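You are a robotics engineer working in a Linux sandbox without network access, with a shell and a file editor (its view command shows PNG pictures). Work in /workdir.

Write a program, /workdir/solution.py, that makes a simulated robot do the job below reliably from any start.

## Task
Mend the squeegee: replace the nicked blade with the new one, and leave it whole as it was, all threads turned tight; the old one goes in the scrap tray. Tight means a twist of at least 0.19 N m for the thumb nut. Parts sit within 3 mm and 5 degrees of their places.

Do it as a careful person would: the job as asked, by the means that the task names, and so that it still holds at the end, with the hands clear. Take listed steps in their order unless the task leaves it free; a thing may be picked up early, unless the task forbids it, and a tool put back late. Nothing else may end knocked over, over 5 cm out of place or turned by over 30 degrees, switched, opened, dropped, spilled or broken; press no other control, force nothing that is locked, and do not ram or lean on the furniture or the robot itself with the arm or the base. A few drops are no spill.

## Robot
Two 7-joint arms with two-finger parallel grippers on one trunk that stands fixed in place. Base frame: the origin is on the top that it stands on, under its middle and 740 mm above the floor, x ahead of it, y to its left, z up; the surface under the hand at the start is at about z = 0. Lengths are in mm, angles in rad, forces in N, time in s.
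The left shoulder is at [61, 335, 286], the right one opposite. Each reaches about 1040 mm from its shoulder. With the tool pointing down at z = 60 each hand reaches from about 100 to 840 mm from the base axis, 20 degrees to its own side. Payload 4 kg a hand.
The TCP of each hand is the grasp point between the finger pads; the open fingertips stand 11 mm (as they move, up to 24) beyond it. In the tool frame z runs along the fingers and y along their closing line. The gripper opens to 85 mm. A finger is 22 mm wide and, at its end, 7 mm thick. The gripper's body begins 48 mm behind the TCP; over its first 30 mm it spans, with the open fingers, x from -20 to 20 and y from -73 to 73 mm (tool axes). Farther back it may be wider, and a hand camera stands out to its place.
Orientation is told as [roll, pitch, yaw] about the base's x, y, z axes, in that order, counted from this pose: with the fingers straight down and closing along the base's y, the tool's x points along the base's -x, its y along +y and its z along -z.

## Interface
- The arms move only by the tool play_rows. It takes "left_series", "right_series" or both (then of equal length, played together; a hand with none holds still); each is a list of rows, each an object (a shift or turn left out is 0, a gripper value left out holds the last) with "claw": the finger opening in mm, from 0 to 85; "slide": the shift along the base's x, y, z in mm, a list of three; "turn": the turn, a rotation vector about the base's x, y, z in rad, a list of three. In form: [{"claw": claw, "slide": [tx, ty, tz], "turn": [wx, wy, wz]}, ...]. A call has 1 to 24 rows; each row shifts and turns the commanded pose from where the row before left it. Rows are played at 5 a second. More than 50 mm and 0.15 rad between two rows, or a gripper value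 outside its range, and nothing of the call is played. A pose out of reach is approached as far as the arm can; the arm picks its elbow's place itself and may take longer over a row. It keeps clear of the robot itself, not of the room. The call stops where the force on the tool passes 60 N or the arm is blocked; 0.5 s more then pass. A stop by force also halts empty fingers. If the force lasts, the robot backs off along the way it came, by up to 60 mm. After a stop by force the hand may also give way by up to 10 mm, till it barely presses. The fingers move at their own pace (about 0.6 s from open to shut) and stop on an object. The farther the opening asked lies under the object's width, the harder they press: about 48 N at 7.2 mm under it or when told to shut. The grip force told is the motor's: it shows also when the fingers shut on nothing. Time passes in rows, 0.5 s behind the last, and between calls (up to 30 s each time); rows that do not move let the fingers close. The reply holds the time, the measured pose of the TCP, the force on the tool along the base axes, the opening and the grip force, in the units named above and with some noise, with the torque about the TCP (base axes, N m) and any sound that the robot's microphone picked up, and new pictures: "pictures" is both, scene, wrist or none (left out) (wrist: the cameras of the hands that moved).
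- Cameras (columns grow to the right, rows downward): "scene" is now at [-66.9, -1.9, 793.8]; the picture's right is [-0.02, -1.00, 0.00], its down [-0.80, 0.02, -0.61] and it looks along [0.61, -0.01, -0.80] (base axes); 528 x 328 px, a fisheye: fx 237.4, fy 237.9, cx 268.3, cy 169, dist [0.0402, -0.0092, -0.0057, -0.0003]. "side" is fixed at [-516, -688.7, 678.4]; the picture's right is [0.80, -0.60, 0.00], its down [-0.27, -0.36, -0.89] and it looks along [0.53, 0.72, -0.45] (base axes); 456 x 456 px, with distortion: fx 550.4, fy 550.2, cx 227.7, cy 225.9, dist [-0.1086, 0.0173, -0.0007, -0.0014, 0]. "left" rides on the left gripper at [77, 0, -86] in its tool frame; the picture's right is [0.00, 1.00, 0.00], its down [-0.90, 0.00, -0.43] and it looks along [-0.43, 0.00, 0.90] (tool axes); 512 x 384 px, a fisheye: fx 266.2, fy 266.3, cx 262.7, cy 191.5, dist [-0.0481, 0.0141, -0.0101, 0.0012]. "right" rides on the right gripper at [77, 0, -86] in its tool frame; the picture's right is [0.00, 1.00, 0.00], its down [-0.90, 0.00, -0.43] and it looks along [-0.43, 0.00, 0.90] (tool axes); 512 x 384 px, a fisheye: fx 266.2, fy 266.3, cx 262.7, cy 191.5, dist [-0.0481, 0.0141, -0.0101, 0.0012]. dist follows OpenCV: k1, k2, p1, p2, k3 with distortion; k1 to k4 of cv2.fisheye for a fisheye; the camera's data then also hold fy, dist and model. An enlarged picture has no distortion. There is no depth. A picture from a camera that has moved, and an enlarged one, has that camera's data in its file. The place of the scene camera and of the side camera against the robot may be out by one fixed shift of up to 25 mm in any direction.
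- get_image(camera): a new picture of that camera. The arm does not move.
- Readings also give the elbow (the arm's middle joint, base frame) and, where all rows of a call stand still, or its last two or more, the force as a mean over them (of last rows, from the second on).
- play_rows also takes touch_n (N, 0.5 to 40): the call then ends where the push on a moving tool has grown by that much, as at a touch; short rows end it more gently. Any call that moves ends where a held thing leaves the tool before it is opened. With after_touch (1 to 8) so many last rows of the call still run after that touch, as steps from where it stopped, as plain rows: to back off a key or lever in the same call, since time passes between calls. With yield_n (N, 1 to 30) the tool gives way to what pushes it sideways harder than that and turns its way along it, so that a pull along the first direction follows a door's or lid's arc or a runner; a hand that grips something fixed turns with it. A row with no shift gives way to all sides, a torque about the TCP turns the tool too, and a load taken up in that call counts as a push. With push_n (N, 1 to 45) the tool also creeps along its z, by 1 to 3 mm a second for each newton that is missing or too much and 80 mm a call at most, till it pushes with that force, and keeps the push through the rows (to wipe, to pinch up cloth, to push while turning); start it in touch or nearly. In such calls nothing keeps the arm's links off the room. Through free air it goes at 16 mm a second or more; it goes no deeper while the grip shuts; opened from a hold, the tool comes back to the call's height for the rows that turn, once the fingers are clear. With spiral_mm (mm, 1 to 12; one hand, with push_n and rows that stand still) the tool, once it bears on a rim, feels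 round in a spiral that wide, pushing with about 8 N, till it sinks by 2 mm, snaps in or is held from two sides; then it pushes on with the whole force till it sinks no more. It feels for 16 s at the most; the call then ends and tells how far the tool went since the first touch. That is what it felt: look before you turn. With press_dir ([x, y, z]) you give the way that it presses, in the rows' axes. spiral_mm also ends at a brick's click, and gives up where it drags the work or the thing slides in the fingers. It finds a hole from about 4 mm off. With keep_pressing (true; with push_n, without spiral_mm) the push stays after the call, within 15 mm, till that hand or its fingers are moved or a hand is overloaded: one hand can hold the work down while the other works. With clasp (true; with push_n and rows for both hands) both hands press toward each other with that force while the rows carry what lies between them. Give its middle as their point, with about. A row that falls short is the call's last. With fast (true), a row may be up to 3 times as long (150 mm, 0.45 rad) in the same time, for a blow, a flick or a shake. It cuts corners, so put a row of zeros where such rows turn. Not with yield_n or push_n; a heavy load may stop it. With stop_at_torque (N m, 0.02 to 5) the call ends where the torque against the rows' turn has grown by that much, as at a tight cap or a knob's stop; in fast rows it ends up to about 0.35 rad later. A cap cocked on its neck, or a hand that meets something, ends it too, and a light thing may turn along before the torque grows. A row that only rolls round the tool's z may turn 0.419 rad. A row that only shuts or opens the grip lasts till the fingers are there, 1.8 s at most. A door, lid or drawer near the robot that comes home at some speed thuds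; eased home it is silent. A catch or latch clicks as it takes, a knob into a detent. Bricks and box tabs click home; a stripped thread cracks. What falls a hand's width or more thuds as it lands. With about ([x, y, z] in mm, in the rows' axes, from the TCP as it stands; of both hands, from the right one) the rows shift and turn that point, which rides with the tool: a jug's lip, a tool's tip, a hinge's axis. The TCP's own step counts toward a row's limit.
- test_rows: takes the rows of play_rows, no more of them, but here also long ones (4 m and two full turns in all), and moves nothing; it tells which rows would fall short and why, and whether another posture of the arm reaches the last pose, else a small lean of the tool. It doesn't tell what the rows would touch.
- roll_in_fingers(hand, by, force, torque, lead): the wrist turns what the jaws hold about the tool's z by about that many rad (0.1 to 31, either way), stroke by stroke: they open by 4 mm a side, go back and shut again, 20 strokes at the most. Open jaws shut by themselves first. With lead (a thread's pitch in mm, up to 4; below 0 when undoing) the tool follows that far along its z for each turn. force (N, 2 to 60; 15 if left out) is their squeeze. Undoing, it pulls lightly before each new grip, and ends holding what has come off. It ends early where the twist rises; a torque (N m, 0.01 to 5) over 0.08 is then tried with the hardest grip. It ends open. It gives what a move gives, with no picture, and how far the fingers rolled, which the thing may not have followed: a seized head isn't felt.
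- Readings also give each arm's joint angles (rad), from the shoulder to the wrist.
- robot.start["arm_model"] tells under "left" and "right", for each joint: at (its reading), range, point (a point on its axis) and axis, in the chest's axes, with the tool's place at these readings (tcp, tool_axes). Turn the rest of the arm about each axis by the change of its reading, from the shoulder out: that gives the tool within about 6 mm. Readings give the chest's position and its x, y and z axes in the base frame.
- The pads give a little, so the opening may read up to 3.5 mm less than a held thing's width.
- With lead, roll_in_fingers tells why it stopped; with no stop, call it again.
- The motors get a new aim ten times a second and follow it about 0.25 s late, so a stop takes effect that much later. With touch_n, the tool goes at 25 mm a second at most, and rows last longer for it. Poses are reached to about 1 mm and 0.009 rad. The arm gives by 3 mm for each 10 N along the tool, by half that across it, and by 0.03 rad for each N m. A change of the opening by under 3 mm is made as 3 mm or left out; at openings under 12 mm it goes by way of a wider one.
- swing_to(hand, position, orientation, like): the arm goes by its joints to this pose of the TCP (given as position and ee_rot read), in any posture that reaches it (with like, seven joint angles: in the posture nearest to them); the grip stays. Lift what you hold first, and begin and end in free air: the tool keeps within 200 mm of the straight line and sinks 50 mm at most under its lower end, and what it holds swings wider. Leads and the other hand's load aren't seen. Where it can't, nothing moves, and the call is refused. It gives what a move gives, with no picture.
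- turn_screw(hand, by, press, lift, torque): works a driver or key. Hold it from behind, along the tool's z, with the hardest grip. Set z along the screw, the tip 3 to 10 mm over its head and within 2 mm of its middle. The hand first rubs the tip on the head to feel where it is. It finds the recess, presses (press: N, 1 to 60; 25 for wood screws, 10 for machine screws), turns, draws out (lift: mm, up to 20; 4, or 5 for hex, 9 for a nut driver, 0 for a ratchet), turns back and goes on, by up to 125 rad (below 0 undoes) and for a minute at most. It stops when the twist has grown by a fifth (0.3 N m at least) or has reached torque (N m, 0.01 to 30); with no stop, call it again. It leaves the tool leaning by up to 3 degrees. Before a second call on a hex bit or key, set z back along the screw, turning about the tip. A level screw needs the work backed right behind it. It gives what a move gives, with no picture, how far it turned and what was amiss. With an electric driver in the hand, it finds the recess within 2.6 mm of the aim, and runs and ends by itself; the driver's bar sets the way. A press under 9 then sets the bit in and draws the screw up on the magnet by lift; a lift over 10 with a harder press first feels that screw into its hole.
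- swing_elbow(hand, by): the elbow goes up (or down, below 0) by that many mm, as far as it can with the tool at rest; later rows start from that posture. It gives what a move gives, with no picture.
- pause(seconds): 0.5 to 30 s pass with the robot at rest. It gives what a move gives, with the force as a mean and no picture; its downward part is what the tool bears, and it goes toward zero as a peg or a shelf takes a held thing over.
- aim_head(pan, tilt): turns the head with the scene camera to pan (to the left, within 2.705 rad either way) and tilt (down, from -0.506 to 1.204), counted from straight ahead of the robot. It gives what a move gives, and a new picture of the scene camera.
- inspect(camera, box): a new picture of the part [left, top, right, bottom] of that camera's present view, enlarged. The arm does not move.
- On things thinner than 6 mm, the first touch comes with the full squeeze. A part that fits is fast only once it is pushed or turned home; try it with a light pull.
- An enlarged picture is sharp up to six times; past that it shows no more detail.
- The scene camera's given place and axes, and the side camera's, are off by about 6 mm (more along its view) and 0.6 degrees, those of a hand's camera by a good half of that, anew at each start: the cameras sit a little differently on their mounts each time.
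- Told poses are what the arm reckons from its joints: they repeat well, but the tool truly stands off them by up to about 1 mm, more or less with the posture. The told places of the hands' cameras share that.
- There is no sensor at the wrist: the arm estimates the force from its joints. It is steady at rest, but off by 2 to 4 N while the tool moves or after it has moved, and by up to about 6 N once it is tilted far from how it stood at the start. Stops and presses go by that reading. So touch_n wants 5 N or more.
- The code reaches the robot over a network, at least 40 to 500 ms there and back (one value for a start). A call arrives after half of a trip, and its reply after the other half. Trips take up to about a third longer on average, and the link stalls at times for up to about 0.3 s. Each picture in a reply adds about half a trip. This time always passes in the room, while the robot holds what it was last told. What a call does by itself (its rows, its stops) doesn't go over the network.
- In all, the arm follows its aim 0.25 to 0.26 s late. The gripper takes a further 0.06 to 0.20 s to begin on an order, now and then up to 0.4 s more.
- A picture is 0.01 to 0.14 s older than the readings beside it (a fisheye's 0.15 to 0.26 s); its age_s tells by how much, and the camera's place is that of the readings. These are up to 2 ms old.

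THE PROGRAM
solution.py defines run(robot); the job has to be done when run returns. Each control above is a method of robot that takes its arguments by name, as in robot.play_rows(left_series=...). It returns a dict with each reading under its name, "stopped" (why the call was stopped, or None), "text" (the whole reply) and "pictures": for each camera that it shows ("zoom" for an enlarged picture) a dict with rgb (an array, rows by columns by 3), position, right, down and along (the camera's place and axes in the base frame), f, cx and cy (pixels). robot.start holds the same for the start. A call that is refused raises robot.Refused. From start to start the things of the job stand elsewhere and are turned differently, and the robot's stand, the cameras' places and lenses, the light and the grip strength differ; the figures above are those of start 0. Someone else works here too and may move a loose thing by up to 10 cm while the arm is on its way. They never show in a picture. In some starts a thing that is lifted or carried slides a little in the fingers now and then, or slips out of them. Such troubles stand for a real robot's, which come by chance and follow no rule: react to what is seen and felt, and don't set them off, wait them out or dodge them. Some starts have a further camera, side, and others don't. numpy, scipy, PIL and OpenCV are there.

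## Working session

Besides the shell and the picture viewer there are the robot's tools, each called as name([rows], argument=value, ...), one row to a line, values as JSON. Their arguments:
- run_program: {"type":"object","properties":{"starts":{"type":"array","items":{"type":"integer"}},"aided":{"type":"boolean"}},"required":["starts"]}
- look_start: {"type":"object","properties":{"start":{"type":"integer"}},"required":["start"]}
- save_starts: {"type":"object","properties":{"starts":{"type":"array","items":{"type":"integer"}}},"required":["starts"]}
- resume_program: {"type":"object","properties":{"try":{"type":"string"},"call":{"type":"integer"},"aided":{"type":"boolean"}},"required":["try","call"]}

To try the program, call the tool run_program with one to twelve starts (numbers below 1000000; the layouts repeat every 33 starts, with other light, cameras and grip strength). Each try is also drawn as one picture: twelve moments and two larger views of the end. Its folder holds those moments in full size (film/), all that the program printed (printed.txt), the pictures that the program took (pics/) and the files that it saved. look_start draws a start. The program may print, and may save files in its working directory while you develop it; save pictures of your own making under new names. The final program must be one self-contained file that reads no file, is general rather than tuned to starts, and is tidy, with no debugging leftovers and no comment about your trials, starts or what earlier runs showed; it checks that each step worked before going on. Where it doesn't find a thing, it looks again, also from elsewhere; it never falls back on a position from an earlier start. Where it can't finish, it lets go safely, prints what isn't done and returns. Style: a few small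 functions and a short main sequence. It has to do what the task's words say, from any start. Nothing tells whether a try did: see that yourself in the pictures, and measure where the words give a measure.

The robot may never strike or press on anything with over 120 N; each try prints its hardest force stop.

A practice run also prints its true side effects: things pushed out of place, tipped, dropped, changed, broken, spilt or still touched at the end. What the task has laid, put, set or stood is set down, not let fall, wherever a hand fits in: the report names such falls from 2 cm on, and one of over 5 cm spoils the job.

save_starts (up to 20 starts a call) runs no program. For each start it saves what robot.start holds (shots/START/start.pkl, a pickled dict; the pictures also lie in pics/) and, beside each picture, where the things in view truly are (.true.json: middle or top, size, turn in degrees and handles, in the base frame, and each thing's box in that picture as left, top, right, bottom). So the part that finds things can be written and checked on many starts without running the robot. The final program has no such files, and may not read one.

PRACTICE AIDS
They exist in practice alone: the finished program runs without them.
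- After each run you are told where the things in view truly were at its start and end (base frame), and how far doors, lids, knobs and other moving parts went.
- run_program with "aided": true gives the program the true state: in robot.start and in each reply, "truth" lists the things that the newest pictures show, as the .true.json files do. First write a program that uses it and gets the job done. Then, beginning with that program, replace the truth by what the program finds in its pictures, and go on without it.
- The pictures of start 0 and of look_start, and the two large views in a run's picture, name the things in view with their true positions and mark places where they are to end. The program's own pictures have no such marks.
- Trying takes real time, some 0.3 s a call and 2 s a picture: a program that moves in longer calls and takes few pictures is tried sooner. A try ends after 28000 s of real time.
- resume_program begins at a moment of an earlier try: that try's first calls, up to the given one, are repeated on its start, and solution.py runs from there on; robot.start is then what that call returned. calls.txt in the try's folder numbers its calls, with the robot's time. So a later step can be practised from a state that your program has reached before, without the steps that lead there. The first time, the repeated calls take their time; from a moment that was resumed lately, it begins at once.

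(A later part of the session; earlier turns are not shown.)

```bash
cd /workdir; cat dev/p2_hand.py
```

```text
# ---------------------------------------------------------------- the hands

def fingertip(gap):
    """How far the fingertips stand beyond the TCP at this opening."""
    return np.sqrt(57.15 ** 2 - (gap / 2 - 6.2) ** 2) - 33.15


class Hand:
    """One arm with its gripper and its camera."""

    def __init__(self, robot, side):
        self.robot, self.side, self.reply = robot, side, robot.start
        self.sign = 1 if side == "left" else -1
        self.shoulder = np.multiply(SHOULDER, (1, self.sign, 1))
        self.rest = frame(340, 740 * self.sign, HIGH, yaw=self.sign)
        self.aim = self.pose            # the commanded pose, which is steadier than the measured one
        self.mount = None               # the correction of the camera's place, once it is measured
        self.held = self.grip = None    # the part in the fingers, and the hand's pose on it

    def read(self, name):
        return self.reply[f"{self.side}_{name}"]

    @property
    def pose(self):
        return frame(*self.read("position"), *self.read("ee_rot")) @ frame(yaw=np.pi)

    def wrist(self, pose):
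        """From the shoulder to the wrist."""
        return apply(pose, (0, 0, 310)) - self.shoulder

    def bearing(self, pose):
        """The yaw at which the last joint is in the middle of its range."""
        return np.arctan2(*self.wrist(pose)[1::-1])

    def yaw(self, pose):
        return numbers(pose, self.bearing(pose))[5]

    def into_reach(self, pose, margin=0):
        """The pose shifted level so that the wrist is neither too near the shoulder nor too far."""
        *outward, height = self.wrist(pose)
        near, far = np.sqrt((np.array([250 + margin, 722 - margin]) ** 2 - height ** 2).clip(190 ** 2))
        radius = np.hypot(*outward)
        return frame(*np.multiply(outward, radius.clip(near, far) / radius - 1)) @ pose

    def strain(self, pose):
        """How awkward a pose is; somewhere between 1 and 2 it gets out of reach."""
        twist, lean = self.yaw(pose) - self.bearing(pose), numbers(pose)[4]
        from_other_arm = np.hypot(*pose[:2, 3] - self.shoulder[:2] * (1, -1))
        ahead = apply(pose, (0, 0, 310))[0] - max(pose[0, 3], 420)      # tall things stand at the back
        return (distance(self.into_reach(pose, 45), pose) / 40 + max(0, 135 - from_other_arm) / 3 + (twist / 3) ** 6
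                + max(0, ahead) / 50 + 30 * abs(lean - np.clip(lean, -0.87, 0.7)))

    def rows(self, start, pose, step, turn):
        """Rows from start to pose, straight as far as the reach allows, and the numbers of their end."""
        stations = np.linspace(start, numbers(pose, self.bearing(pose)), 30)
        for station in stations[1:-1]:
            station[:3] = self.into_reach(frame(*station))[:3, 3]
        attitudes = Rotation.from_euler("xyz", stations[:, 3:])
        turns = (attitudes[1:] * attitudes[:-1].inv()).magnitude()
        shifts = np.linalg.norm(np.diff(stations[:, :3], axis=0), axis=1)
        progress = np.r_[0, np.cumsum(np.maximum(shifts / step, turns / turn) + 1e-6)]
        marks = np.linspace(0, progress[-1], int(progress[-1]) + 2)
        poses = [frame(*station) for station in interp1d(progress, stations, axis=0)(marks)]
        return [{"slide": list(b[:3, 3] - a[:3, 3]),
                 "turn": list(Rotation.from_matrix(b[:3, :3] @ a[:3, :3].T).as_rotvec())}
                for a, b in zip(poses, poses[1:])], stations[-1]

    @property
    def place(self):
        """The numbers of the aim, with the yaw unwound as the last joint is."""
        return numbers(self.aim, self.bearing(self.aim) - self.sign * self.read("joint angles")[6])

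    def track(self, rows):
        """Move the aim along with the rows; where the hand has not followed, the aim is at the hand."""
        for row in rows:
            self.aim[:3, 3] += row.get("slide", 0)
            self.aim[:3, :3] = Rotation.from_rotvec(row.get("turn", (0, 0, 0))).as_matrix() @ self.aim[:3, :3]
        lag = numbers(self.pose, self.place[5]) - self.place
        self.aim = frame(*self.place + lag * np.where(abs(lag) > np.repeat([2, 0.02], 3), 1, 0.25))

    def play(self, rows, **options):
        """Play any number of rows; tells why they were stopped, if they were."""
        for some in (rows[i:i + 24] for i in range(0, len(rows), 24)):
            self.reply = self.robot.play_rows(**{f"{self.side}_series": some}, **options)
            self.track(some)
            if self.held and not -3.5 < self.read("finger_gap") - self.held.width < 1.8:
                part, self.held = self.held, None
                part.pose = level(self.pose @ np.linalg.inv(self.grip), 0)
                raise Trouble(f"the {part.name} is not in the fingers")
            if self.reply["stopped"]:
                return self.reply["stopped"]

    def go(self, pose, step=45, claw=None, within=6):
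        """Move through free air."""
        rows, _ = self.rows(self.place, pose, step, 0.14)
        if claw is not None:
            rows[0]["claw"] = claw
        stopped = self.play(rows)
        if stopped or distance(self.pose, pose) > within:
            raise Trouble(f"the {self.side} hand did not get there: {stopped or 'out of reach'}")

    def feel(self, pose):
        """Move slowly until a touch; tells how far above the pose that was."""
        self.play(self.rows(self.place, pose, 2.2, 0.05)[0], touch_n=7)
        return self.pose[2, 3] - pose[2, 3]

    def reaches(self, *poses):
        """Whether the arm can pass through these poses without meeting the robot itself."""
        rows, place = [], self.place
        for pose in poses:
            leg, place = self.rows(place, pose, 110, 0.8)
            rows += leg
        try:
            return "every row is in reach" in self.robot.test_rows(**{f"{self.side}_series": rows})["text"]
        except self.robot.Refused:
            return False

    def look(self):
        """A picture at rest. A held part is measured in it, since it may have slid."""
        self.reply = self.robot.pause(seconds=0.5)
        picture = self.robot.get_image(camera=self.side)["pictures"][self.side]
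        view = View(picture, np.eye(4) if self.mount is None else self.mount, self.pose, self.read("finger_gap"))
        if part := self.held:
            part.pose = gripped = self.pose @ np.linalg.inv(self.grip)
            confirm(view, part, FLAT if part.round else GRIPPED)
            if part.round and distance(part.pose, gripped) > 2:     # one picture does not tell which way
                raise Trouble(f"the {part.name} has slid in the fingers")
            self.grip, view.screens = relative(part.pose, self.pose), [part]
        return view

    def look_down(self, pose, height, yaw=0.0, aside=0.0):
        """Open the fingers and take a picture from above the pose, or from as near as the arm gets."""
        above, ahead = frame(*pose[:2, 3], height), max(-15, height - 280)     # the camera looks backward
        stance = self.into_reach(above @ frame(yaw=self.bearing(above) + yaw) @ frame(ahead, aside), 15)
        self.cross(above)
        self.go(stance, claw=85, within=np.inf)
        return self.look()

    def rise(self, to=110):
        """Go straight up, slowly while the fingers may still be round something."""
        if self.pose[2, 3] < 68:
            self.go(raised(self.aim, 16), 4, within=np.inf)
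        if self.pose[2, 3] < to - 25:
            self.go(raised(self.aim, to - self.aim[2, 3]), 20, within=np.inf)

    def cross(self, pose):
        """Head for a far pose in a high arc round the shoulder, wide enough for the elbow to keep its posture."""
        here, there = level(self.aim, HIGH), level(pose, HIGH)
        bearings = np.linspace(self.bearing(here), self.bearing(there), 5)
        if np.ptp(bearings) > 0.7 and distance(here, there) > 250:
            self.rise(HIGH)
            for bearing in bearings[1:-1]:
                self.go(frame(*self.shoulder[:2], HIGH, yaw=bearing) @ frame(380), within=np.inf)

    def grasp(self, part, grip):
        """Check from close above that the part still lies there, and shut the fingers on it."""
        self.cross(part.pose)
        self.go(raised(part.righted @ grip, 55), claw=part.width + 10)
        confirm(self.look(), part)
        self.go(raised(part.righted @ grip, 20), 15)
        if self.feel(part.righted @ grip) > part.height / 2:
            raise Trouble(f"something is in the fingers' way at the {part.name}")
        self.held, self.grip = part, relative(part.righted, self.pose)
        self.play([{"claw": max(0, part.width - 15)}, {}])

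    def lower(self, goal):
        """Bring the held part down on the goal; tells how far above it the part has landed."""
        self.go(self.held.aloft(goal) @ self.grip, 15)
        return self.feel(raised(goal @ self.grip, -5)) - 5

    def lift(self):
        self.go(self.held.aloft(self.aim @ np.linalg.inv(self.grip)) @ self.grip, 4)

    def release(self):
        part, self.held = self.held, None
        part.pose = self.pose @ np.linalg.inv(self.grip)
        self.play([{"claw": part.width + 10}])
        self.rise()

    def let_go(self):
        """Open the fingers while taking back any push, so that they do not spring down."""
        self.play([{"claw": min(85, self.read("finger_gap") + 11), "slide": [0, 0, 4]}, {}, {}])

    def park(self):
        """Go to rest at the side, and bring the arm back to its plain posture."""
        self.rise(HIGH)
        self.cross(self.rest)
        self.go(self.rest, within=np.inf)
        if abs(np.subtract(self.read("joint angles"), PLAIN_POSTURE)).max() > 1:
            told = numbers(self.rest @ frame(yaw=np.pi)).tolist()
            with suppress(self.robot.Refused):
                self.reply = self.robot.swing_to(hand=self.side, position=told[:3], orientation=told[3:],
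                                                 like=PLAIN_POSTURE)
                self.aim = self.pose
```

```bash
cd /workdir; cat dev/p3_job.py
```

```text
# ---------------------------------------------------------------- the work

class Bench:
    """The hands and the things on the table. One hand works while the other rests."""

    def __init__(self, robot):
        self.robot = robot
        self.hands = [Hand(robot, "left"), Hand(robot, "right")]
        self.hand = self.hands[0]
        self.handle, self.tray = wooden_handle(), scrap_tray()
        self.old_blade = plate("nicked blade", -41, 9, ORANGE, LEDGE)
        self.new_blade = plate("new blade", -41, 9, GREEN, LEDGE)
        self.bar = plate("clamp bar", -15, 8, GREY, BAR_SEAT)
        self.nuts = [thumb_nut("first nut", STUDS[0]), thumb_nut("second nut", STUDS[1])]
        self.handle.load = [self.old_blade, self.bar, *self.nuts]
        self.parts = [self.new_blade, *self.handle.load]
        self.table = self.clutter = self.obstacles = None
        self.setbacks = 0       # in the present step

    def use(self, hand):
        if hand is not self.hand:
            self.hand.park()
            self.hand = hand
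        return hand

    def effort(self, hand, *poses):
        """How awkward the poses are for a hand. The one at work is preferred, unless it keeps failing."""
        preferred = self.hand if self.setbacks < 2 else self.hands[self.setbacks % 2]
        return max(hand.strain(pose) for pose in poses) + 0.15 * (hand is not preferred)

    def hand_for(self, pose):
        low = frame(*pose[:2, 3], TURNING)
        return min(self.hands, key=lambda hand: self.effort(hand, low @ frame(yaw=hand.bearing(low))))

    # ------------------------------------------------------------ finding

    def overview(self):
        self.hand.park()
        return View(self.robot.aim_head(pan=0, tilt=1.15)["pictures"]["scene"])

    def look_for(self, part, *stance):
        view = self.hand.look_down(*stance)
        view.screens = [other for other in self.parts if other is not part and other not in part.load]
        return view

    def lookouts(self, part):
        """Where to look for a part: at its last place, where the head sees it, then all over the table."""
        yield part.pose
        yield spot([self.overview()], part, MIDDLE, 720, CELL)[0][1]
        grid = [frame(x, y) for x in (180, 360) for y in (-480, -240, 0, 240, 480)]
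        yield from sorted(grid, key=lambda place: distance(place, part.pose))

    def sightings(self, part, hand):
        """Measure the part as if it had not moved, then wherever something like it is spotted."""
        if self.table is not None:
            yield self.measure(part, part.pose, hand)
        for place in self.lookouts(part):
            x, y = place[:2, 3]
            side = self.use(hand or self.hand_for(place)).sign
            stances = [frame(np.clip(x, 200, 400) + step, y + side * step) for step in (60, -60)]
            views = [self.look_for(part, stance, HIGH) for stance in stances]
            for score, pose in spot(views, part, (x, y), part.length / 2 + 140):
                yield self.measure(part, pose, hand) if score > self.doubt(part, pose) else (0,)

    def doubt(self, part, pose):
        """The score that makes a place worth a close look: low where the part was, high among tall things."""
        if self.table is not None and np.hypot(*(pose - part.pose)[:2, 3]) < 60:
            return 0.15
        return np.interp(pose[0, 3], (330, 400), (0.25, 0.47)) - 0.1 * (self.setbacks > 2)

    def measure(self, part, guess, hand):
        """Fit the part to close views, which also calibrate a new camera: agreement, pose and mount."""
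        def look(stances):
            return [self.look_for(part, guess @ part.face.middle, 90 + part.length / 4, *each) for each in stances]

        calibrate = self.use(hand or self.hand_for(guess)).mount is None
        circuit = [(-2.2, -50), (-0.8, 0), (0.8, 0), (2.2, 50)]
        views = look(circuit if calibrate else circuit[1:3])
        if not part.round:
            return fit_oblong(views, part, guess, calibrate)
        if self.setbacks or fit_nut(views, part, guess)[0] < 0.89:
            views += look([circuit[3], circuit[0]])
        agreed, pose, mount = fit_nut(views, part, guess)
        inward = np.copysign(np.pi / 2, -pose[1, 3]) + np.sin(2.4 * self.setbacks)
        return agreed, way_up(views, pose, inward), mount

    def locate(self, part, hand=None):
        """Find the part's pose. The longer the search, the less the best sighting has to agree."""
        best = (0,)
        for count, sighting in enumerate(self.sightings(part, hand)):
            best = max(best, sighting, key=first)
            if best[0] > max(0.77 - 0.05 * count, 0.55) and (count or self.setbacks < 2):
                _, pose, mount = best
                part.pose = pose if pose[2, 2] < np.cos(0.02) else level(pose, pose[2, 3])
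                for each in part.load:
                    each.pose = part.pose @ each.seat
                if self.hand.mount is None:
                    self.hand.mount = mount
                return
        raise Trouble(f"the {part.name} is nowhere to be seen")

    def find(self, part):
        """Locate a part; tells whether it sits on the studs."""
        if part in self.handle.load:
            self.locate(self.handle)
            self.handle.load.remove(part)
        if part is self.bar and self.setbacks % 2:      # not every time, lest a false sighting block the search
            self.search_squeegee(part)
        self.locate(part)
        if not part.round and self.in_nook(part):
            self.push_out(part)
        if 3 <= np.hypot(*relative(self.handle.pose @ part.seat, part.pose)[:2, 3]) < 25:
            self.locate(self.handle)    # it may have shifted along with the part
        x, y, z = relative(self.handle.pose @ part.seat, part.pose)[:3, 3]
        if np.hypot(x, y) < 3 and z < (THREAD + 1.6 if part.round else 4):
            self.handle.load.append(part)
        return part in self.handle.load

    def survey(self):
        """Find the things, calibrate the hands' cameras and map the bare table."""
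        for hand in self.hands:
            hand.park()
        head, things = self.overview(), (self.handle, self.tray, self.new_blade)
        for part in things:
            part.pose = spot([head], part, MIDDLE, 720, CELL)[0][1]
        glimpses = np.array([(part.pose @ part.face.middle)[:3, 3] for part in things])
        for hand in self.hands:
            self.locate(self.handle, hand)
        self.locate(self.tray)
        self.locate(self.new_blade)
        errors = glimpses - [(part.pose @ part.face.middle)[:3, 3] for part in things]
        points, image, _ = head.from_above(MIDDLE, 640, 0, CELL)
        self.table = points - np.median(errors, axis=0).clip(-35, 35) * (1, 1, 0)
        self.clutter = clutter(image) | (np.linalg.norm(abs(self.table[..., :2]) - SHOULDER[:2], axis=-1) < 110)
        self.obstacles = self.clutter & ~np.any([self.under(part, 50) for part in things], axis=0)
        return True

    def under(self, part, margin):
        return part.covers(apply(np.linalg.inv(part.pose), self.table), margin)

    def clearance(self, marked, points):
        """How far the points are from what is marked in a map of the table."""
        cells = np.round((points - self.table[0, 0]) / CELL).astype(int).clip(0, len(marked) - 1)
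        return cv2.distanceTransform(np.uint8(~marked), cv2.DIST_L2, 5)[cells[..., 0], cells[..., 1]] * CELL

    def free_places(self, part):
        """Poses on the bare table with room for the part and a clear way there, the handiest first."""
        others = [other for other in (self.tray, *self.parts) if other is not part and other not in self.handle.load]
        taken = self.clutter | self.under(self.handle, 27) | np.any([self.under(other, 5) for other in others], 0)
        x, y, _ = (middles := self.table[::4, ::4].reshape(-1, 3)).T
        in_front = apply(self.handle.pose @ part.seat, (-90, 0, 0))
        remote = np.linalg.norm(middles - in_front, axis=-1) + abs(y) / 2 + 10 * abs(x - x.clip(140, 440))
        spine, places = np.outer(np.linspace(-0.5, 0.5, 9), (0, part.length - part.width, 0)), []
        for turn in (0,) if part.round and not part.steep else np.linspace(-1.5, 1.5, 11):
            heading = frame(yaw=numbers(part.righted)[5] + turn)
            ways = np.linspace(apply(part.pose @ part.middle, spine), middles[:, None] + apply(heading, spine), 16)
            room = self.clearance(taken, ways[-1]).min(-1) - part.width / 2
            berth = self.clearance(self.obstacles, ways).min(-1) - part.width / 2
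            cost = remote + 50 * abs(turn) + 15 * (40 - room).clip(0) + 10 * (25 - berth).clip(0).sum(0)
            places += [(cost[i], frame(*middles[i]) @ heading) for i in cost.argsort()[:40] if room[i] > 15]
        places.sort(key=first)
        good = [pose for cost, pose in places if cost < places[0][0] + 300 * (1 + self.setbacks)]
        return [pose @ np.linalg.inv(part.middle) for pose in good[::len(good) // 50 + 1]]

    # ------------------------------------------------------------ carrying

    def hindrances(self, part, pose):
        """How many other things the fingertips would come down on, if a hand at this pose opened round the part."""
        tips = [(x, side * (part.width / 2 + y), -fingertip(part.width))
                for x, y, side in product((-13, 0, 13), (4, 13), (-1, 1))]
        body = replace(self.handle, front=HANDLE_BODY, height=35)
        others = [other for other in (self.handle, body, self.tray, *self.parts) if other is not part]
        return sum(other.holds(apply(relative(other.pose, pose), tips)).any() for other in others)

    def grips(self, part):
        """The hand's poses on the part, each with how odd it is. Setbacks shift them, in case of an obstacle."""
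        for shift, yaw, lean in product((0, -35, 35, -75, 75, -98, 98), (-np.pi / 2, np.pi / 2), LEANS):
            place = frame(yaw=np.pi / 2 if part.steep else shift / 63) if part.round else part.middle @ frame(y=shift)
            tips = max(1.5, part.height - 18) + 11 * abs(np.sin(lean))
            grip = place @ frame(z=tips, pitch=lean, yaw=yaw) @ frame(z=fingertip(part.width))
            oddness = abs(lean) + abs(shift - 60 * np.sin(2.4 * self.setbacks)) / 70
            yield oddness + 2.5 * self.hindrances(part, part.righted @ grip), grip

    def plans(self, part, goals):
        """The ways to carry the part to one of the goals, each with its cost: hand, grip and goal."""
        for hand in self.hands:
            for oddness, grip in self.grips(part):
                pick = part.righted @ grip
                for rank, goal in enumerate(goals if hand.strain(pick) < 2 else ()):
                    effort, turn = self.effort(hand, pick, goal @ grip), hand.yaw(goal @ grip) - hand.yaw(pick)
                    if effort < 2:
                        yield effort + oddness + rank / 50 + turn ** 2 / 8, hand, grip, goal

    def take(self, part, goals):
        """Pick the part up with a grip that serves one of the goals too; gives that goal, or None."""
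        plans = sorted(self.plans(part, goals), key=first)
        while plans:
            _, hand, grip, goal = plans[0]
            way = [part.aloft(part.righted), part.righted, part.aloft(part.righted), part.aloft(goal), goal]
            if self.use(hand).reaches(*(pose @ grip for pose in way)):
                hand.grasp(part, grip)
                self.lift_off(part)
                return goal
            plans = [plan for plan in plans if plan[2] is not grip or distance(plan[3], goal) > 100]

    def lift_off(self, part):
        """Lift the grasped part; where the handle comes up with a nut, put both back."""
        hand, handle = self.hand, self.handle
        start, screwed = hand.aim.copy(), part.round and part in handle.load
        handle.load = [other for other in handle.load if other is not part]
        hand.lift()
        if screwed and fit([hand.look()], handle.outline, handle.pose, GRIPPED)[0][2, 3] > 5:
            hand.feel(start)
            hand.release()
            handle.load.append(part)
            raise Trouble(f"the {part.name} has not come off")

    def land(self, goal, tolerance=4):
        """Lower the held part on the goal. Till it lands at that height, measure it and try round about."""
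        hand = self.hand
        for x, y in ((0, 0), (0, 0), (1.3, 0), (0, 1.3), (-1.3, 0), (0, -1.3)):
            if abs(hand.lower(goal @ frame(x, y))) < tolerance:
                return
            hand.lift()
            hand.look()
        raise Trouble(f"the {hand.held.name} does not go down to its place")

    def land_on_stud(self, nut, seat):
        """A nut that misses its stud lands only 2.3 mm too high, so its height is first gauged on the bar."""
        hand, gauged = self.hand, self.hand.grip
        offset = hand.lower(self.handle.pose @ frame(0, seat[1, 3] / 2, NUT_SEAT))
        hand.lift()
        self.land(raised(self.handle.pose @ seat, offset - 0.3), tolerance=1.1)
        hand.look()
        if distance(hand.grip, gauged) > 1.1:
            raise Trouble(f"the {nut.name} has slid in the fingers")

    def set_aside(self, part, slants=(0,)):
        places = product(self.free_places(part), slants)
        goal = self.take(part, [place @ frame(-slant * part.height, pitch=slant) for place, slant in places])
        if goal is None:
            raise Trouble(f"the {part.name} is out of reach")
        self.land(goal)
        self.hand.release()

    def search_squeegee(self, bar):
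        """Look whether the bar has fallen on the squeegee. One on its edge is set aside aslant, to tip over."""
        handle, hand = self.handle, self.use(self.hand_for(self.handle.pose))
        standing = replace(bar, front=-4, back=4, height=30, walls=box(-4, 4, 110, 30, 30), free=GRIPPED)
        views = [hand.look_down(handle.pose, 200, yaw) for yaw in (-0.8, 0.8)]
        for _, guess in spot(views, standing, handle.pose[:2, 3], 210, 2):
            standing.pose, agreed = fit(views, standing.outline, guess, GRIPPED, COARSE)
            x, y, z, roll, *_ = numbers(relative(handle.pose, standing.pose))
            if agreed > 0.75 and abs(x) < HANDLE_BODY and abs(y) < 110 and z > LEDGE - 7 and abs(roll) < 0.1:
                self.set_aside(standing, slants=(-0.45, 0.45))
                bar.pose = level(standing.pose, 0)
                return
        fits = [fit_oblong(views, bar, guess, False) for _, guess in spot(views, bar, handle.pose[:2, 3], 210, 2)]
        bar.pose = max((0.7, bar.pose), *fits, key=first)[1]

    def in_nook(self, part):
        """Whether a plate lies along the squeegee with no room for a finger beside it."""
        handle = self.handle
        x, y, z, _, _, yaw = numbers(relative(handle.pose, part.pose @ part.middle))
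        nooks = [handle.face.front - part.width / 2 - 1, handle.back + part.width / 2 + 3, *[GROOVE] * part.narrow]
        return min(abs(x - nooks)) < 15 and abs(y) < 85 and z < BAR_SEAT + 3 and abs(np.sin(yaw)) < 0.1

    def pushes(self, part):
        """The ways to push a plate's middle to an end of the squeegee, each with its cost: hand, start and end."""
        core = part.pose @ part.middle @ frame(z=4.5)
        _, y, z, _, _, yaw = numbers(relative(self.handle.pose, core))
        line = level(core, z + 1 + fingertip(0)) @ frame(yaw=np.pi * (abs(yaw) > 2)) @ frame(y=-y)
        for hand, way, turn in product(self.hands, (-1, 1), (-np.pi / 2, np.pi / 2)):
            start, end, grip = (line @ frame(y=at, yaw=turn) for at in (y - 130 * way, -26 * way, 130 * way))
            room = self.clearance(self.clutter, apply(line, [(0, 170 * way, 0), (0, 205 * way, 0)]))
            cramped = (part.width / 2 + 5 - room).clip(0).sum() / 10
            cramped += 5 * self.tray.covers(relative(self.tray.pose, start)[:3, 3], 14)
            yield self.effort(hand, start, end, grip) + distance(start, end) / 100 + cramped, hand, start, end

    def push_out(self, part):
        """Push a plate lengthwise out of its nook, if the shut fingers get down at its end."""
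        _, hand, start, end = min(self.pushes(part), key=first)
        self.use(hand).cross(start)
        hand.go(raised(start, 50), claw=0)
        if hand.feel(start) < 3:
            hand.feel(end)
            shift = (end - start)[:3, 3]
            part.pose = frame(*shift - 9 * unit(shift)) @ part.pose
        hand.rise()
        self.locate(part)

    def bring(self, part, host, seats):
        """Put the part on one of its seats on the host; where no one grip serves, only put it handier."""
        goal = None if part.steep else self.take(part, [host.pose @ seat for seat in seats])
        if goal is None:
            return self.set_aside(part)
        seat, hand = relative(host.pose, goal), self.hand
        if host is self.handle:
            hand.go(hand.into_reach(level(host.pose, CARRY) @ frame(-40) @ hand.grip, 10), 15, within=np.inf)
            confirm(hand.look(), host)
        if part.round:
            self.land_on_stud(part, seat)
        else:
            self.land(host.pose @ seat)
        hand.release()

    # ------------------------------------------------------------ screwing

    def swing_room(self, nut):
        """The widest swing of the hand round a nut that keeps clear of the robot: its middle and its width."""
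        over = frame(*nut.pose[:2, 3], TURNING)
        for width, shift in product((4.4, 3.2, 2.0, 1.0), (0, -0.4, 0.4, -1, 1, -1.6, 1.6)):
            middle = over @ frame(yaw=self.hand.bearing(over) + shift)
            swing = [middle @ frame(yaw=yaw) for yaw in np.linspace(-0.5, 0.5, 12) * (width + 0.4)]
            if abs(shift) + width / 2 < 2.7 and self.hand.reaches(*swing):
                return middle, width
        raise Trouble(f"there is no room to turn the {nut.name}")

    def straddle(self, nut, stance):
        """Bring the fingers down round a nut on its stud, and feel that it is there."""
        hand = self.hand
        hand.go(raised(stance, 22), claw=36)
        if hand.feel(stance) > 3 or hand.play([{"claw": 20}]) or not 22 < hand.read("finger_gap") < 29:
            raise Trouble(f"the fingers do not get hold of the {nut.name}")

    def run_nut(self, nut, turns):
        """Turn a nut stroke by stroke, pressing down so that the squeegee does not turn along."""
        hand, (middle, width) = self.hand, self.swing_room(nut)
        strokes = int(abs(turns) * 2 * np.pi / width) + 1
        sweep = turns * 2 * np.pi / strokes
        stance = middle @ frame(yaw=-sweep / 2)
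        rows = [{"claw": 10}, *[{"turn": [0, 0, sweep / 11]}] * 11,
                {"claw": 36}, *[{"turn": [0, 0, -sweep / 11]}] * 11]
        self.straddle(nut, stance)
        for _ in range(strokes):
            if hand.play(rows, push_n=11, stop_at_torque=0.9) or hand.read("finger_gap") < 30:
                raise Trouble(f"the hand was stopped while turning the {nut.name}")
            if distance(hand.pose, stance) > 1.5:
                hand.go(stance)
        hand.rise()

    def twist_tight(self, nut):
        """Give the nut short turns with the hardest grip till it resists; tells the torque that they took."""
        hand, (middle, _), torques = self.hand, self.swing_room(nut), [0, 0, 0]
        self.straddle(nut, middle)
        while len(torques) < 40 and np.mean(torques[-3:]) < TIGHT:
            hand.play([{"claw": 10}, {}, *[{"turn": [0, 0, -0.21]}] * 2], push_n=11)
            loaded = hand.read("wrist_torque")[2]
            hand.let_go()
            torques.append(loaded - hand.read("wrist_torque")[2])
            hand.go(middle @ frame(yaw=len(torques) % 5 * 0.16))    # a new hold on the knurl each time
        hand.rise()
        return np.mean(torques[-3:])

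    # ------------------------------------------------------------ the steps
    # Each looks how things stand, does what comes next, and tells whether its aim is reached.

    def take_off(self, part):
        if self.find(part) and part.round:
            engaged = NUT_SEAT + THREAD - part.pose[2, 3]
            self.run_nut(part, np.clip(engaged + 1, 0, THREAD) + 0.7)
            self.locate(part)
            if part.pose[2, 3] < NUT_SEAT + THREAD - 1.2:
                raise Trouble(f"the {part.name} is still on its thread")
        self.set_aside(part)
        return True

    def scrap(self, part):
        self.find(part)
        self.locate(self.tray)
        corners = part.corners(relative(self.tray.pose, part.pose))
        if self.tray.covers(corners, 3).all() and corners[:, 2].max() < TRAY_FLOOR + 8:
            return True
        seat = raised(np.linalg.inv(part.middle), TRAY_FLOOR)
        self.bring(part, self.tray, [seat, seat @ part.half_turn])
        return False

    def mount(self, part):
        if self.find(part):
            return True
        self.locate(self.handle)
        self.bring(part, self.handle, [raised(part.seat, THREAD * part.round)])
        return False

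    def tighten(self, nut):
        if not self.mount(nut):
            return False
        free_turns = min(nut.pose[2, 3] - NUT_SEAT - 1, THREAD - 0.4)
        if free_turns > 0.3:
            self.run_nut(nut, -free_turns)
        torque = self.twist_tight(nut)
        print(f"The {nut.name} resists with {torque:.2f} N m.")
        return torque >= TIGHT and self.find(nut) and nut.pose[2, 3] < NUT_SEAT + 1.5

    def recover(self):
        """Empty the hand without dropping anything, and take it out of the way."""
        hand, troubles = self.hand, (Trouble, self.robot.Refused)
        with suppress(*troubles):
            if hand.held:
                hand.lift()
                hand.held.pose = hand.pose @ np.linalg.inv(hand.grip)
                places = [place for place in self.free_places(hand.held) if hand.strain(place @ hand.grip) < 1]
                hand.lower([*places, level(hand.held.pose, 0)][0])
        with suppress(*troubles):
            if hand.held:
                hand.feel(level(hand.pose @ np.linalg.inv(hand.grip), -2) @ hand.grip)
                hand.release()
            hand.let_go()
            hand.park()

    def achieve(self, step, *parts):
        self.setbacks = 0
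        for _ in range(10):
            try:
                if step(*parts):
                    return True
            except (Trouble, self.robot.Refused) as trouble:
                print(f"Setback: {trouble}.")
                self.setbacks += 1
                self.recover()
        return False


def run(robot):
    """Take the squeegee apart, scrap its blade and put it together again with the new one."""
    bench = Bench(robot)
    steps = [(bench.survey,),
             *((bench.take_off, part) for part in (*bench.nuts, bench.bar)),
             (bench.scrap, bench.old_blade),
             *((bench.mount, part) for part in (bench.new_blade, bench.bar)),
             *((bench.tighten, nut) for nut in bench.nuts)]
    while steps and bench.achieve(*steps[0]):
        steps.pop(0)
    bench.recover()
    for step, *parts in steps:
        print("Not done:", step.__name__.replace("_", " "), *(part.name for part in parts))
```

```bash
cd /workdir; cat dev/p9_debug.py; cat dev/lg; ls runs/070_start31 | head -30; cd runs; ../dev/lg 070_start31 0 400 "" 200 | head -90
```

```text
# ================= practice only =================
import pickle, traceback, time as _time
np.set_printoptions(precision=1, suppress=True, linewidth=220)
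_LOG=open('log.txt','w'); _S={'n':0,'t':0,'truth':{},'calls':0}
def _N(p):
    n=numbers(p); n[3:]=np.degrees(n[3:]); return '['+' '.join('%.1f'%v for v in n)+']'
def _fmt(a):
    if isinstance(a,Part): return a.name
    if isinstance(a,Hand): return a.side
    if isinstance(a,View): return getattr(a,'tag','view')
    if isinstance(a,np.ndarray): return _N(a) if a.shape==(4,4) else ('' if a.size>6 else str(a))
    if isinstance(a,(list,tuple)): return '('+','.join(_fmt(x) for x in a)+')' if len(a)<=4 else ''
    if isinstance(a,(float,np.floating)): return '%.2f'%a
    return getattr(a,'__name__',str(a))
def log(*a): print('%4d %6.1f'%(_S['calls'],_S['t']),*a,file=_LOG,flush=True)
def _trace(owner,name,before=False):
    f=getattr(owner,name) if owner else globals()[name]
    def g(*a,**k):
        args=' '.join(_fmt(x) for x in a if not isinstance(x,Bench))
        if before: log('>>',name,args)
        t=_time.process_time()
        try: r=f(*a,**k)
        except Trouble as e:
            if not getattr(e,'seen',0): log('!!! TROUBLE',name,e); e.seen=1
            raise
        t=_time.process_time()-t
        if not before: log('  ',name,args,'->',_fmt(r),'(%.1fs)'%t if t>1.5 else '')
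        return r
    g.__name__=name; g.__doc__=f.__doc__
    setattr(owner,name,g) if owner else globals().__setitem__(name,g)
_trace(None,'spot')
_fit=fit
def fit(views,*a,**k):
    r=_fit(views,*a,**k)
    if len(views)==1: log('   fit',views[0].tag,_N(a[1]),'->',_fmt(r))
    return r
for _n in('feel','reaches','lower'): _trace(Hand,_n)
for _n in('grasp','release','park'): _trace(Hand,_n,True)
for _n,_f in list(vars(Bench).items()):
    if callable(_f) and _n[0]!='_' and _n not in('use','effort','hand_for','lookouts','sightings','look_for','grips','free_places','achieve','plans','under','clearance','hindrances','doubt'): _trace(Bench,_n,_n not in('find','take','measure','twist_tight','swing_room'))
_measure=Bench.measure
def _m(self,part,guess,hand):
    n=_S['n']; before=part.pose; r=_measure(self,part,guess,hand)
    pickle.dump(dict(part=part.name,load=[p.name for p in part.load],guess=guess,before=before,views=range(n+1,_S['n']+1),result=r,truth=_S.get('now'),
        screens=[(p.name,p.pose) for p in self.parts if p is not part and p not in part.load]),open('m%03d.pkl'%(n+1),'wb'))
    return r
Bench.measure=_m
INJECT=0
_play=Hand.play; _grasp=Hand.grasp
def _g(self,part,grip):
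    _grasp(self,part,grip); rng=_S.setdefault('rng',np.random.default_rng())
    _S['drop']=rng.uniform(5,200 if part.round else 330) if rng.random()<INJECT else 1e9
def _p(self,rows,**o):
    if self.held and not o:
        for i,r in enumerate(rows):
            _S['drop']=_S.get('drop',1e9)-np.linalg.norm(r.get('slide',0))
            if _S['drop']<0:
                _S['drop']=1e9; log('!!! INJECT',self.held.name)
                rows=[*rows[:i],{**r,'claw':self.held.width+9},*rows[i+1:i+3],{}]
                if len(rows)>24: _play(self,rows[:-8]); rows=rows[-8:]
                break
    return _play(self,rows,**o)
Hand.play=_p; Hand.grasp=_g
_vi=View.__init__
def _view(s,*a,**k):
    _vi(s,*a,**k); _S['n']+=1; s.tag='v%03d'%_S['n']
    p=dict(s.picture); p.update(hand=s.hand,gap=s.gap,mount=s.mount); pickle.dump(p,open(s.tag+'.pkl','wb'))
View.__init__=_view
class _Robot:
    def __init__(s,r): s.r=r; s.start=r.start; s.Refused=r.Refused; s.note(r.start)
    def note(s,rep):
        _S['t']=rep.get('time',_S['t']); ch=[]; _S['now']=rep.get('truth')
        for t in rep.get('truth') or []:
            if 'centre' in t and abs(t['centre'][1])<900 and t['name'] in('squeegee handle','clamp bar','thumb nut','nicked blade','new blade','blade rest','scrap tray','leaflet'):
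                d='%s %d,%d,%d y%d t%d'%(t['name'],*t['centre'],t['yaw']+90,t['tilt']); h=_S['truth'].setdefault(t['name'],[])
                if d not in h[-(6 if 'nut' in d else 1):]: h.append(d); ch.append(d)
        if ch: log('      TRUE','; '.join(ch))
    def __getattr__(s,name):
        f=getattr(s.r,name)
        def g(**k):
            rep=f(**k); _S['calls']+=1; _S['t']=rep.get('time',_S['t'])
            if name=='play_rows':
                h=_S['h']='left' if 'left_series' in k else 'right'; o={a:b for a,b in k.items() if 'series' not in a}
                log('        .',h[0],len(k[h+'_series']),o or '',rep[h+'_position'],rep[h+'_ee_rot'],'F',rep[h+'_force'],'Tz',rep[h+'_wrist_torque'][2],'gap',rep[h+'_finger_gap'],rep[h+'_grasp_force'],'j',np.array(rep[h+'_joint angles'])[[0,1,2,6]],rep['stopped'] or '')
            if name=='swing_to': log('   swing',rep[k['hand']+'_position'],rep[k['hand']+'_joint angles'])
            if name=='pause' and 'h' in _S and rep[_S['h']+'_finger_gap']<28: log('        pause F',rep[_S['h']+'_force'],'T',rep[_S['h']+'_wrist_torque'])
            x={a:b for a,b in rep.items() if a not in s.start and a!='truth' and 'mean' not in a and not any(w in a for w in('every row','joints allow','taken','stopped in'))}
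            if x: log('      EXTRA',name,str(x)[:330])
            s.note(rep); return rep
        return g
_run=run
def run(robot):
    try: (globals().get('experiment') or _run)(_Robot(robot))
    except Exception: traceback.print_exc(file=_LOG); _LOG.flush(); raise
#!/bin/sh
# lg run from to [grep pattern] [width]
awk -v a=$2 -v b=$3 '$1>=a && $1<=b' /workdir/runs/$1/log.txt | grep -E "${4:-.}" | grep -v reaches | sed -E 's/^ *([0-9]+) +[0-9.]+/\1/; s/\{.touch_n.: 7\}/touch/; s/\{.push_n[^}]*\}/push/; s/,\[[^]]*\]\) *(\(.*s\))?$/)/; s/ j \[[^]]*\]//; s/ +/ /g; s/squeegee //; s/thumb //g; s/\.0\b//g; s/, /,/g' | cut -c1-${5:-170}
calls.txt
film
film.png
log.txt
m004.pkl
m011.pkl
m017.pkl
m023.pkl
m029.pkl
m035.pkl
m050.pkl
m052.pkl
m054.pkl
m071.pkl
m076.pkl
m080.pkl
m090.pkl
m100.pkl
m107.pkl
m112.pkl
m116.pkl
m126.pkl
m136.pkl
m143.pkl
m148.pkl
m152.pkl
m158.pkl
m164.pkl
m168.pkl
m172.pkl
0 TRUE handle 156,56,18 y-13 t0; new blade 281,394,17 y24 t0; clamp bar 124,64,25 y-13 t0; nut 138,124,36 y-13 t0; nut 110,3,36 y-13 t0; nicked blade 111,67,16 y-13 t0; leaflet 521,-16,133 y-3 t0; bla
0 >> survey 
0 >> park left
1 . l 5 [426.4,487.4,340.2] [0,-0.002,0] F [-0.3,-0.6,-2] Tz 0.09 gap 85.2 0.1 
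2 . l 16 [339.8,740.8,339.5] [0.003,-0.004,-2.143] F [-0.5,-0.4,-0.7] Tz 0.13 gap 85.2 0 
2 >> park right
3 . r 5 [458.2,-32,340.3] [0,0,0.002] F [0.7,1.5,-0.8] Tz -0.29 gap 85.2 0 
4 . r 21 [428.9,-242.4,340.3] [-0.003,0.002,-2.9] F [0.6,0.3,1.1] Tz -0.01 gap 85.2 0.1 
5 . r 4 [435.7,-394.9,340.4] [0,0,2.984] F [-2,-0.1,2.4] Tz -0.05 gap 85.2 0 
6 . r 4 [382,-537.5,339.6] [-0.002,-0.003,2.576] F [-1.5,1.4,0.9] Tz -0.15 gap 85.2 0 
7 . r 5 [339.7,-740.1,339.7] [0.002,0,2.143] F [-1.6,1.5,1.9] Tz -0.11 gap 85.2 0.1 
7 >> overview 
7 >> park left
8 . l 1 [340,740.2,339.8] [0.003,-0.002,-2.14] F [0.6,-0.6,-0.9] Tz 0.09 gap 85.2 0.2 
9 spot (v001) handle (280.00,0.00) 720 4.00 -> ((1.16,[127.9 73.2 0 0 0 -12])) 
9 spot (v001) scrap tray (280.00,0.00) 720 4.00 -> ((0.68,[277.3 -224.3 0 0 0 -12])) 
9 spot (v001) new blade (280.00,0.00) 720 4.00 -> ((0.76,[303.4 422 0 0 0 24]),(0.76,[297.7 415.1 13 0 0 24]),(0.75,[290 402.9 28 0 0 24])) (4.5s)
9 >> locate handle left
10 . l 5 [389.6,526.8,339.5] [0.002,0.002,-2.614] F [2.1,-0.2,-0.7] Tz 0.04 gap 85.2 0.1 
11 . l 4 [439.9,368.5,339.4] [-0.007,0,-3.056] F [0.2,-0.3,-1.3] Tz 0.17 gap 85.2 0.1 
12 . l 4 [417.7,204.4,339.7] [-0.006,0.001,2.789] F [0.1,-1,-1.7] Tz 0.13 gap 85.2 0 
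13 . l 4 [301.8,91.1,339.7] [-0.004,0,2.342] F [1.4,-2.1,-1] Tz 0.09 gap 85.2 0 
16 . l 5 [155.2,-44.2,339.7] [0.005,0,1.817] F [1.3,-0.1,-1.5] Tz 0.17 gap 85.2 0.1 
18 spot (v002,v003) handle (127.90,73.22) 250.00 -> ((0.98,[137.8 62.6 0 0 0 -16])) 
19 . l 16 [169.4,104.5,143.8] [-0.003,0.005,-0.358] F [-0.3,-1.5,-0.5] Tz 0.16 gap 85.2 0 
22 . l 11 [145.1,75.8,144.4] [0,0,1.047] F [1.7,-0.5,-1] Tz 0.07 gap 85.2 0.1 
25 . l 12 [124.4,69.1,144.4] [0.005,-0.004,2.648] F [0.5,-0.6,-1.5] Tz 0.12 gap 85.2 0.1 
28 . l 10 [89.5,81.8,144.3] [0.005,0,-2.232] F [1.9,-1.4,-0.5] Tz 0.2 gap 85.2 0.1 
30 measure handle [137.8 62.6 0 0 0 -16] left -> (0.39,[128.2 63.7 0 0 0 -24.5])
30 >> overview 
30 >> park left
31 . l 10 [89.1,82.3,339.9] [0.005,-0.002,-2.234] F [1.9,-1.2,-2] Tz 0.11 gap 85.2 0 
32 . l 13 [312.1,49.4,338.9] [-0.004,-0.002,2.29] F [0.6,-0.7,-0.1] Tz 0.02 gap 85.2 0.1 
33 . l 6 [430.3,242.5,339.9] [0.004,-0.002,2.897] F [1.7,-1.9,-1.2] Tz 0.13 gap 85.2 0 
34 . l 6 [417.5,467.9,339.8] [-0.002,0.003,-2.78] F [0.6,-0.8,-2.1] Tz 0.19 gap 85.2 0 
35 . l 7 [339.2,739.5,339.4] [0.002,0.003,-2.141] F [1.3,-1.4,-0.8] Tz 0.17 gap 85.2 0.1 
36 spot (v008) handle (280.00,0.00) 720 4.00 -> ((1.19,[127.9 73.2 0 0 0 -12])) 
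37 . l 5 [389.1,526.9,339.4] [0,-0.002,-2.609] F [2.2,0.2,-2.6] Tz 0.24 gap 85.2 0 
38 . l 4 [439.8,368.6,339.5] [-0.002,0,-3.054] F [1.6,-0.2,-1.1] Tz 0.15 gap 85.2 0.1 
39 . l 4 [417.1,203.1,339.6] [-0.002,0.001,2.789] F [0.4,-0.6,-0.4] Tz 0.15 gap 85.2 0.1 
40 . l 4 [302.4,90.8,339.6] [-0.002,0,2.351] F [1.8,-1.3,-1.3] Tz 0.13 gap 85.2 0 
43 . l 5 [154.2,-45.4,339.9] [0.002,0,1.808] F [1.3,0.9,-1.6] Tz 0.17 gap 85.2 0.1 
45 spot (v009,v010) handle (127.90,73.22) 250.00 -> ((1.14,[135.6 61.4 0 0 0 -12])) 
46 . l 16 [167.5,103,144.4] [0,0.004,-0.363] F [1.5,-0.7,-0.1] Tz 0.19 gap 85.2 0.1 
49 . l 10 [143.7,73.9,144] [0.002,-0.002,1.04] F [0.8,-0.5,-0.8] Tz 0.2 gap 85.2 0.1 
52 . l 12 [122.8,67.8,144.3] [0.005,-0.002,2.641] F [1.4,-0.9,-1.1] Tz 0.1 gap 85.2 0 
55 . l 10 [88,80.4,144.5] [0.005,0.002,-2.243] F [1.1,-1.4,-0.6] Tz 0.12 gap 85.2 0.2 
57 measure handle [135.6 61.4 0 0 0 -12] left -> (0.62,[125 68 0 0 0 -34.5])
58 . l 14 [294.2,9.7,338.9] [0,0,2.199] F [0.7,0.2,-0.7] Tz 0.15 gap 85.2 0 
61 . l 5 [152.7,-119.1,340.1] [-0.005,-0.002,1.766] F [1,0.3,-0.8] Tz 0.16 gap 85.2 0.1 
63 spot (v015,v016) handle (180.00,0.00) 250.00 -> ((1.21,[135.7 60 0 0 0 -14])) 
64 . l 16 [168.3,101,144.2] [-0.005,0.004,-0.363] F [1.3,-0.5,0.6] Tz 0.13 gap 85.2 0 
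67 . l 10 [144.2,72.3,144] [0.002,-0.004,1.039] F [1,0.4,-0.9] Tz 0.2 gap 85.2 0 
70 . l 12 [124.2,67,143.6] [0.004,-0.003,2.639] F [1.8,-1.3,-1.5] Tz 0.19 gap 85.2 0.1 
73 . l 10 [87.2,78.8,144.2] [0.003,-0.002,-2.241] F [0.8,-0.9,1] Tz 0.07 gap 85.2 0 
75 measure handle [135.7 60 0 0 0 -14] left -> (0.57,[126.8 60 0 0 0 -26.6])
76 . l 10 [87.8,78.5,339.6] [0,0,-2.245] F [1.7,-0.5,-1.1] Tz 0.06 gap 85.2 0.1 
77 . l 15 [218.3,-11.9,339.4] [0.002,0,1.997] F [-0.1,-0.5,-0.5] Tz 0.17 gap 85.2 0 
78 . l 3 [320.4,57.2,339.2] [0,-0.001,2.318] F [0.8,-0.9,-1.4] Tz 0.13 gap 85.2 0.1 
79 . l 3 [395.1,153.7,339.6] [0,-0.002,2.64] F [1.6,-0.1,-1.5] Tz 0.27 gap 85.2 0.1 
80 . l 4 [318.6,289.8,339.8] [0.002,0.007,2.967] F [1.2,-1.9,-0.1] Tz 0.14 gap 85.2 0 
83 . l 7 [166.6,126.2,339.7] [-0.002,-0.001,2.04] F [0.4,-0.4,-1.9] Tz 0.2 gap 85.2 0.1 
85 spot (v021,v022) handle (180.00,240.00) 250.00 -> ((0.63,[125.6 32 0 0 0 -14])) 
86 . l 18 [159.9,70,145.4] [-0.003,0,-0.421] F [0.6,-0.2,-0.1] Tz 0.23 gap 85.2 0.1 
89 . l 11 [134.4,43.4,145.4] [-0.002,-0.002,0.985] F [1.7,-1,-0.7] Tz 0.13 gap 85.2 0 
92 . l 12 [113.3,38.9,145.4] [-0.002,0.002,2.582] F [2.4,-0.1,0] Tz 0.1 gap 85.2 0.2 
95 . l 10 [77.9,54.1,145.5] [0.003,0,-2.302] F [0.1,-0.4,-0.3] Tz 0.15 gap 85.2 0 
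97 measure handle [125.6 32 0 0 0 -14] left -> (0.45,[116.6 35 0 0 0 -13.7])
97 >> locate handle right
97 >> park left
98 . l 10 [77.7,54.6,340.5] [0.004,0,-2.306] F [1.9,-0.3,-1.8] Tz 0.18 gap 85.2 0 
99 . l 13 [301.1,39.4,340.2] [-0.002,-0.002,2.254] F [0,-1.6,-1.7] Tz 0.13 gap 85.2 0.1 
100 . l 6 [427,234.1,340.2] [0.002,-0.004,2.869] F [0.9,-0.4,-0.9] Tz 0.15 gap 85.2 0.1 
101 . l 6 [417.5,464.9,339.8] [0,0,-2.791] F [1.2,0.6,-1.7] Tz 0.15 gap 85.2 0.2 
102 . l 7 [340,739.7,340.1] [-0.003,-0.002,-2.145] F [0.8,-1.5,-1.1] Tz 0.19 gap 85.2 0 
103 swing [340.4,740,340.2] [-0.962,0.452,0.024,1.164,-0.014,1.529,-0.021]
104 . r 6 [400.4,-505.9,339.6] [0.002,0.003,2.677] F [-0.7,-0.1,0.7] Tz 0.03 gap 85.2 0.1 
105 . r 5 [440.6,-319.9,339.7] [0.005,-0.005,-3.098] F [-1.4,0.6,1] Tz 0.06 gap 85.2 0.1 
106 . r 5 [385.7,-138.5,340] [0.005,0.002,-2.599] F [-1.3,-0.4,0.8] Tz -0.14 gap 85.2 0 
107 . r 5 [289.8,59.4,339.6] [-0.003,-0.002,-2.101] F [0,-1.5,-0.5] Tz -0.05 gap 85.2 0 
110 . r 5 [151.2,186.9,340.2] [-0.002,0,-1.74] F [-3.1,-1,0.9] Tz 0 gap 85.2 0.1 
112 spot (v027,v028) handle (124.96,68.00) 250.00 -> ((0.97,[120.1 58.9 0 0 0 -14])) 
113 . r 16 [73.7,34,145.1] [-0.002,-0.003,2.363] F [-0.1,-0.7,0] Tz 0.17 gap 85.2 0 
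116 . r 11 [108.1,50.7,145] [0.002,-0.002,-2.52] F [0.3,-0.6,1.2] Tz 0.02 gap 85.2 0.1 
119 . r 12 [129.4,47.5,144.7] [0,0.003,-0.918] F [-0.5,-0.7,0.8] Tz -0.22 gap 85.2 0 
122 . r 10 [155.7,20.7,145.2] [0,0.002,0.481] F [-2.1,-0.2,0.5] Tz -0.02 gap 85.2 0.1 
124 measure handle [120.1 58.9 0 0 0 -14] right -> (0.98,[123.5 63.7 0 0 0 -13.2])
124 >> locate scrap tray
124 >> park right
125 . r 10 [155.6,20.5,340.3] [0,0,0.477] F [-0.6,0.1,1.6] Tz -0.11 gap 85.2 0.1 
```

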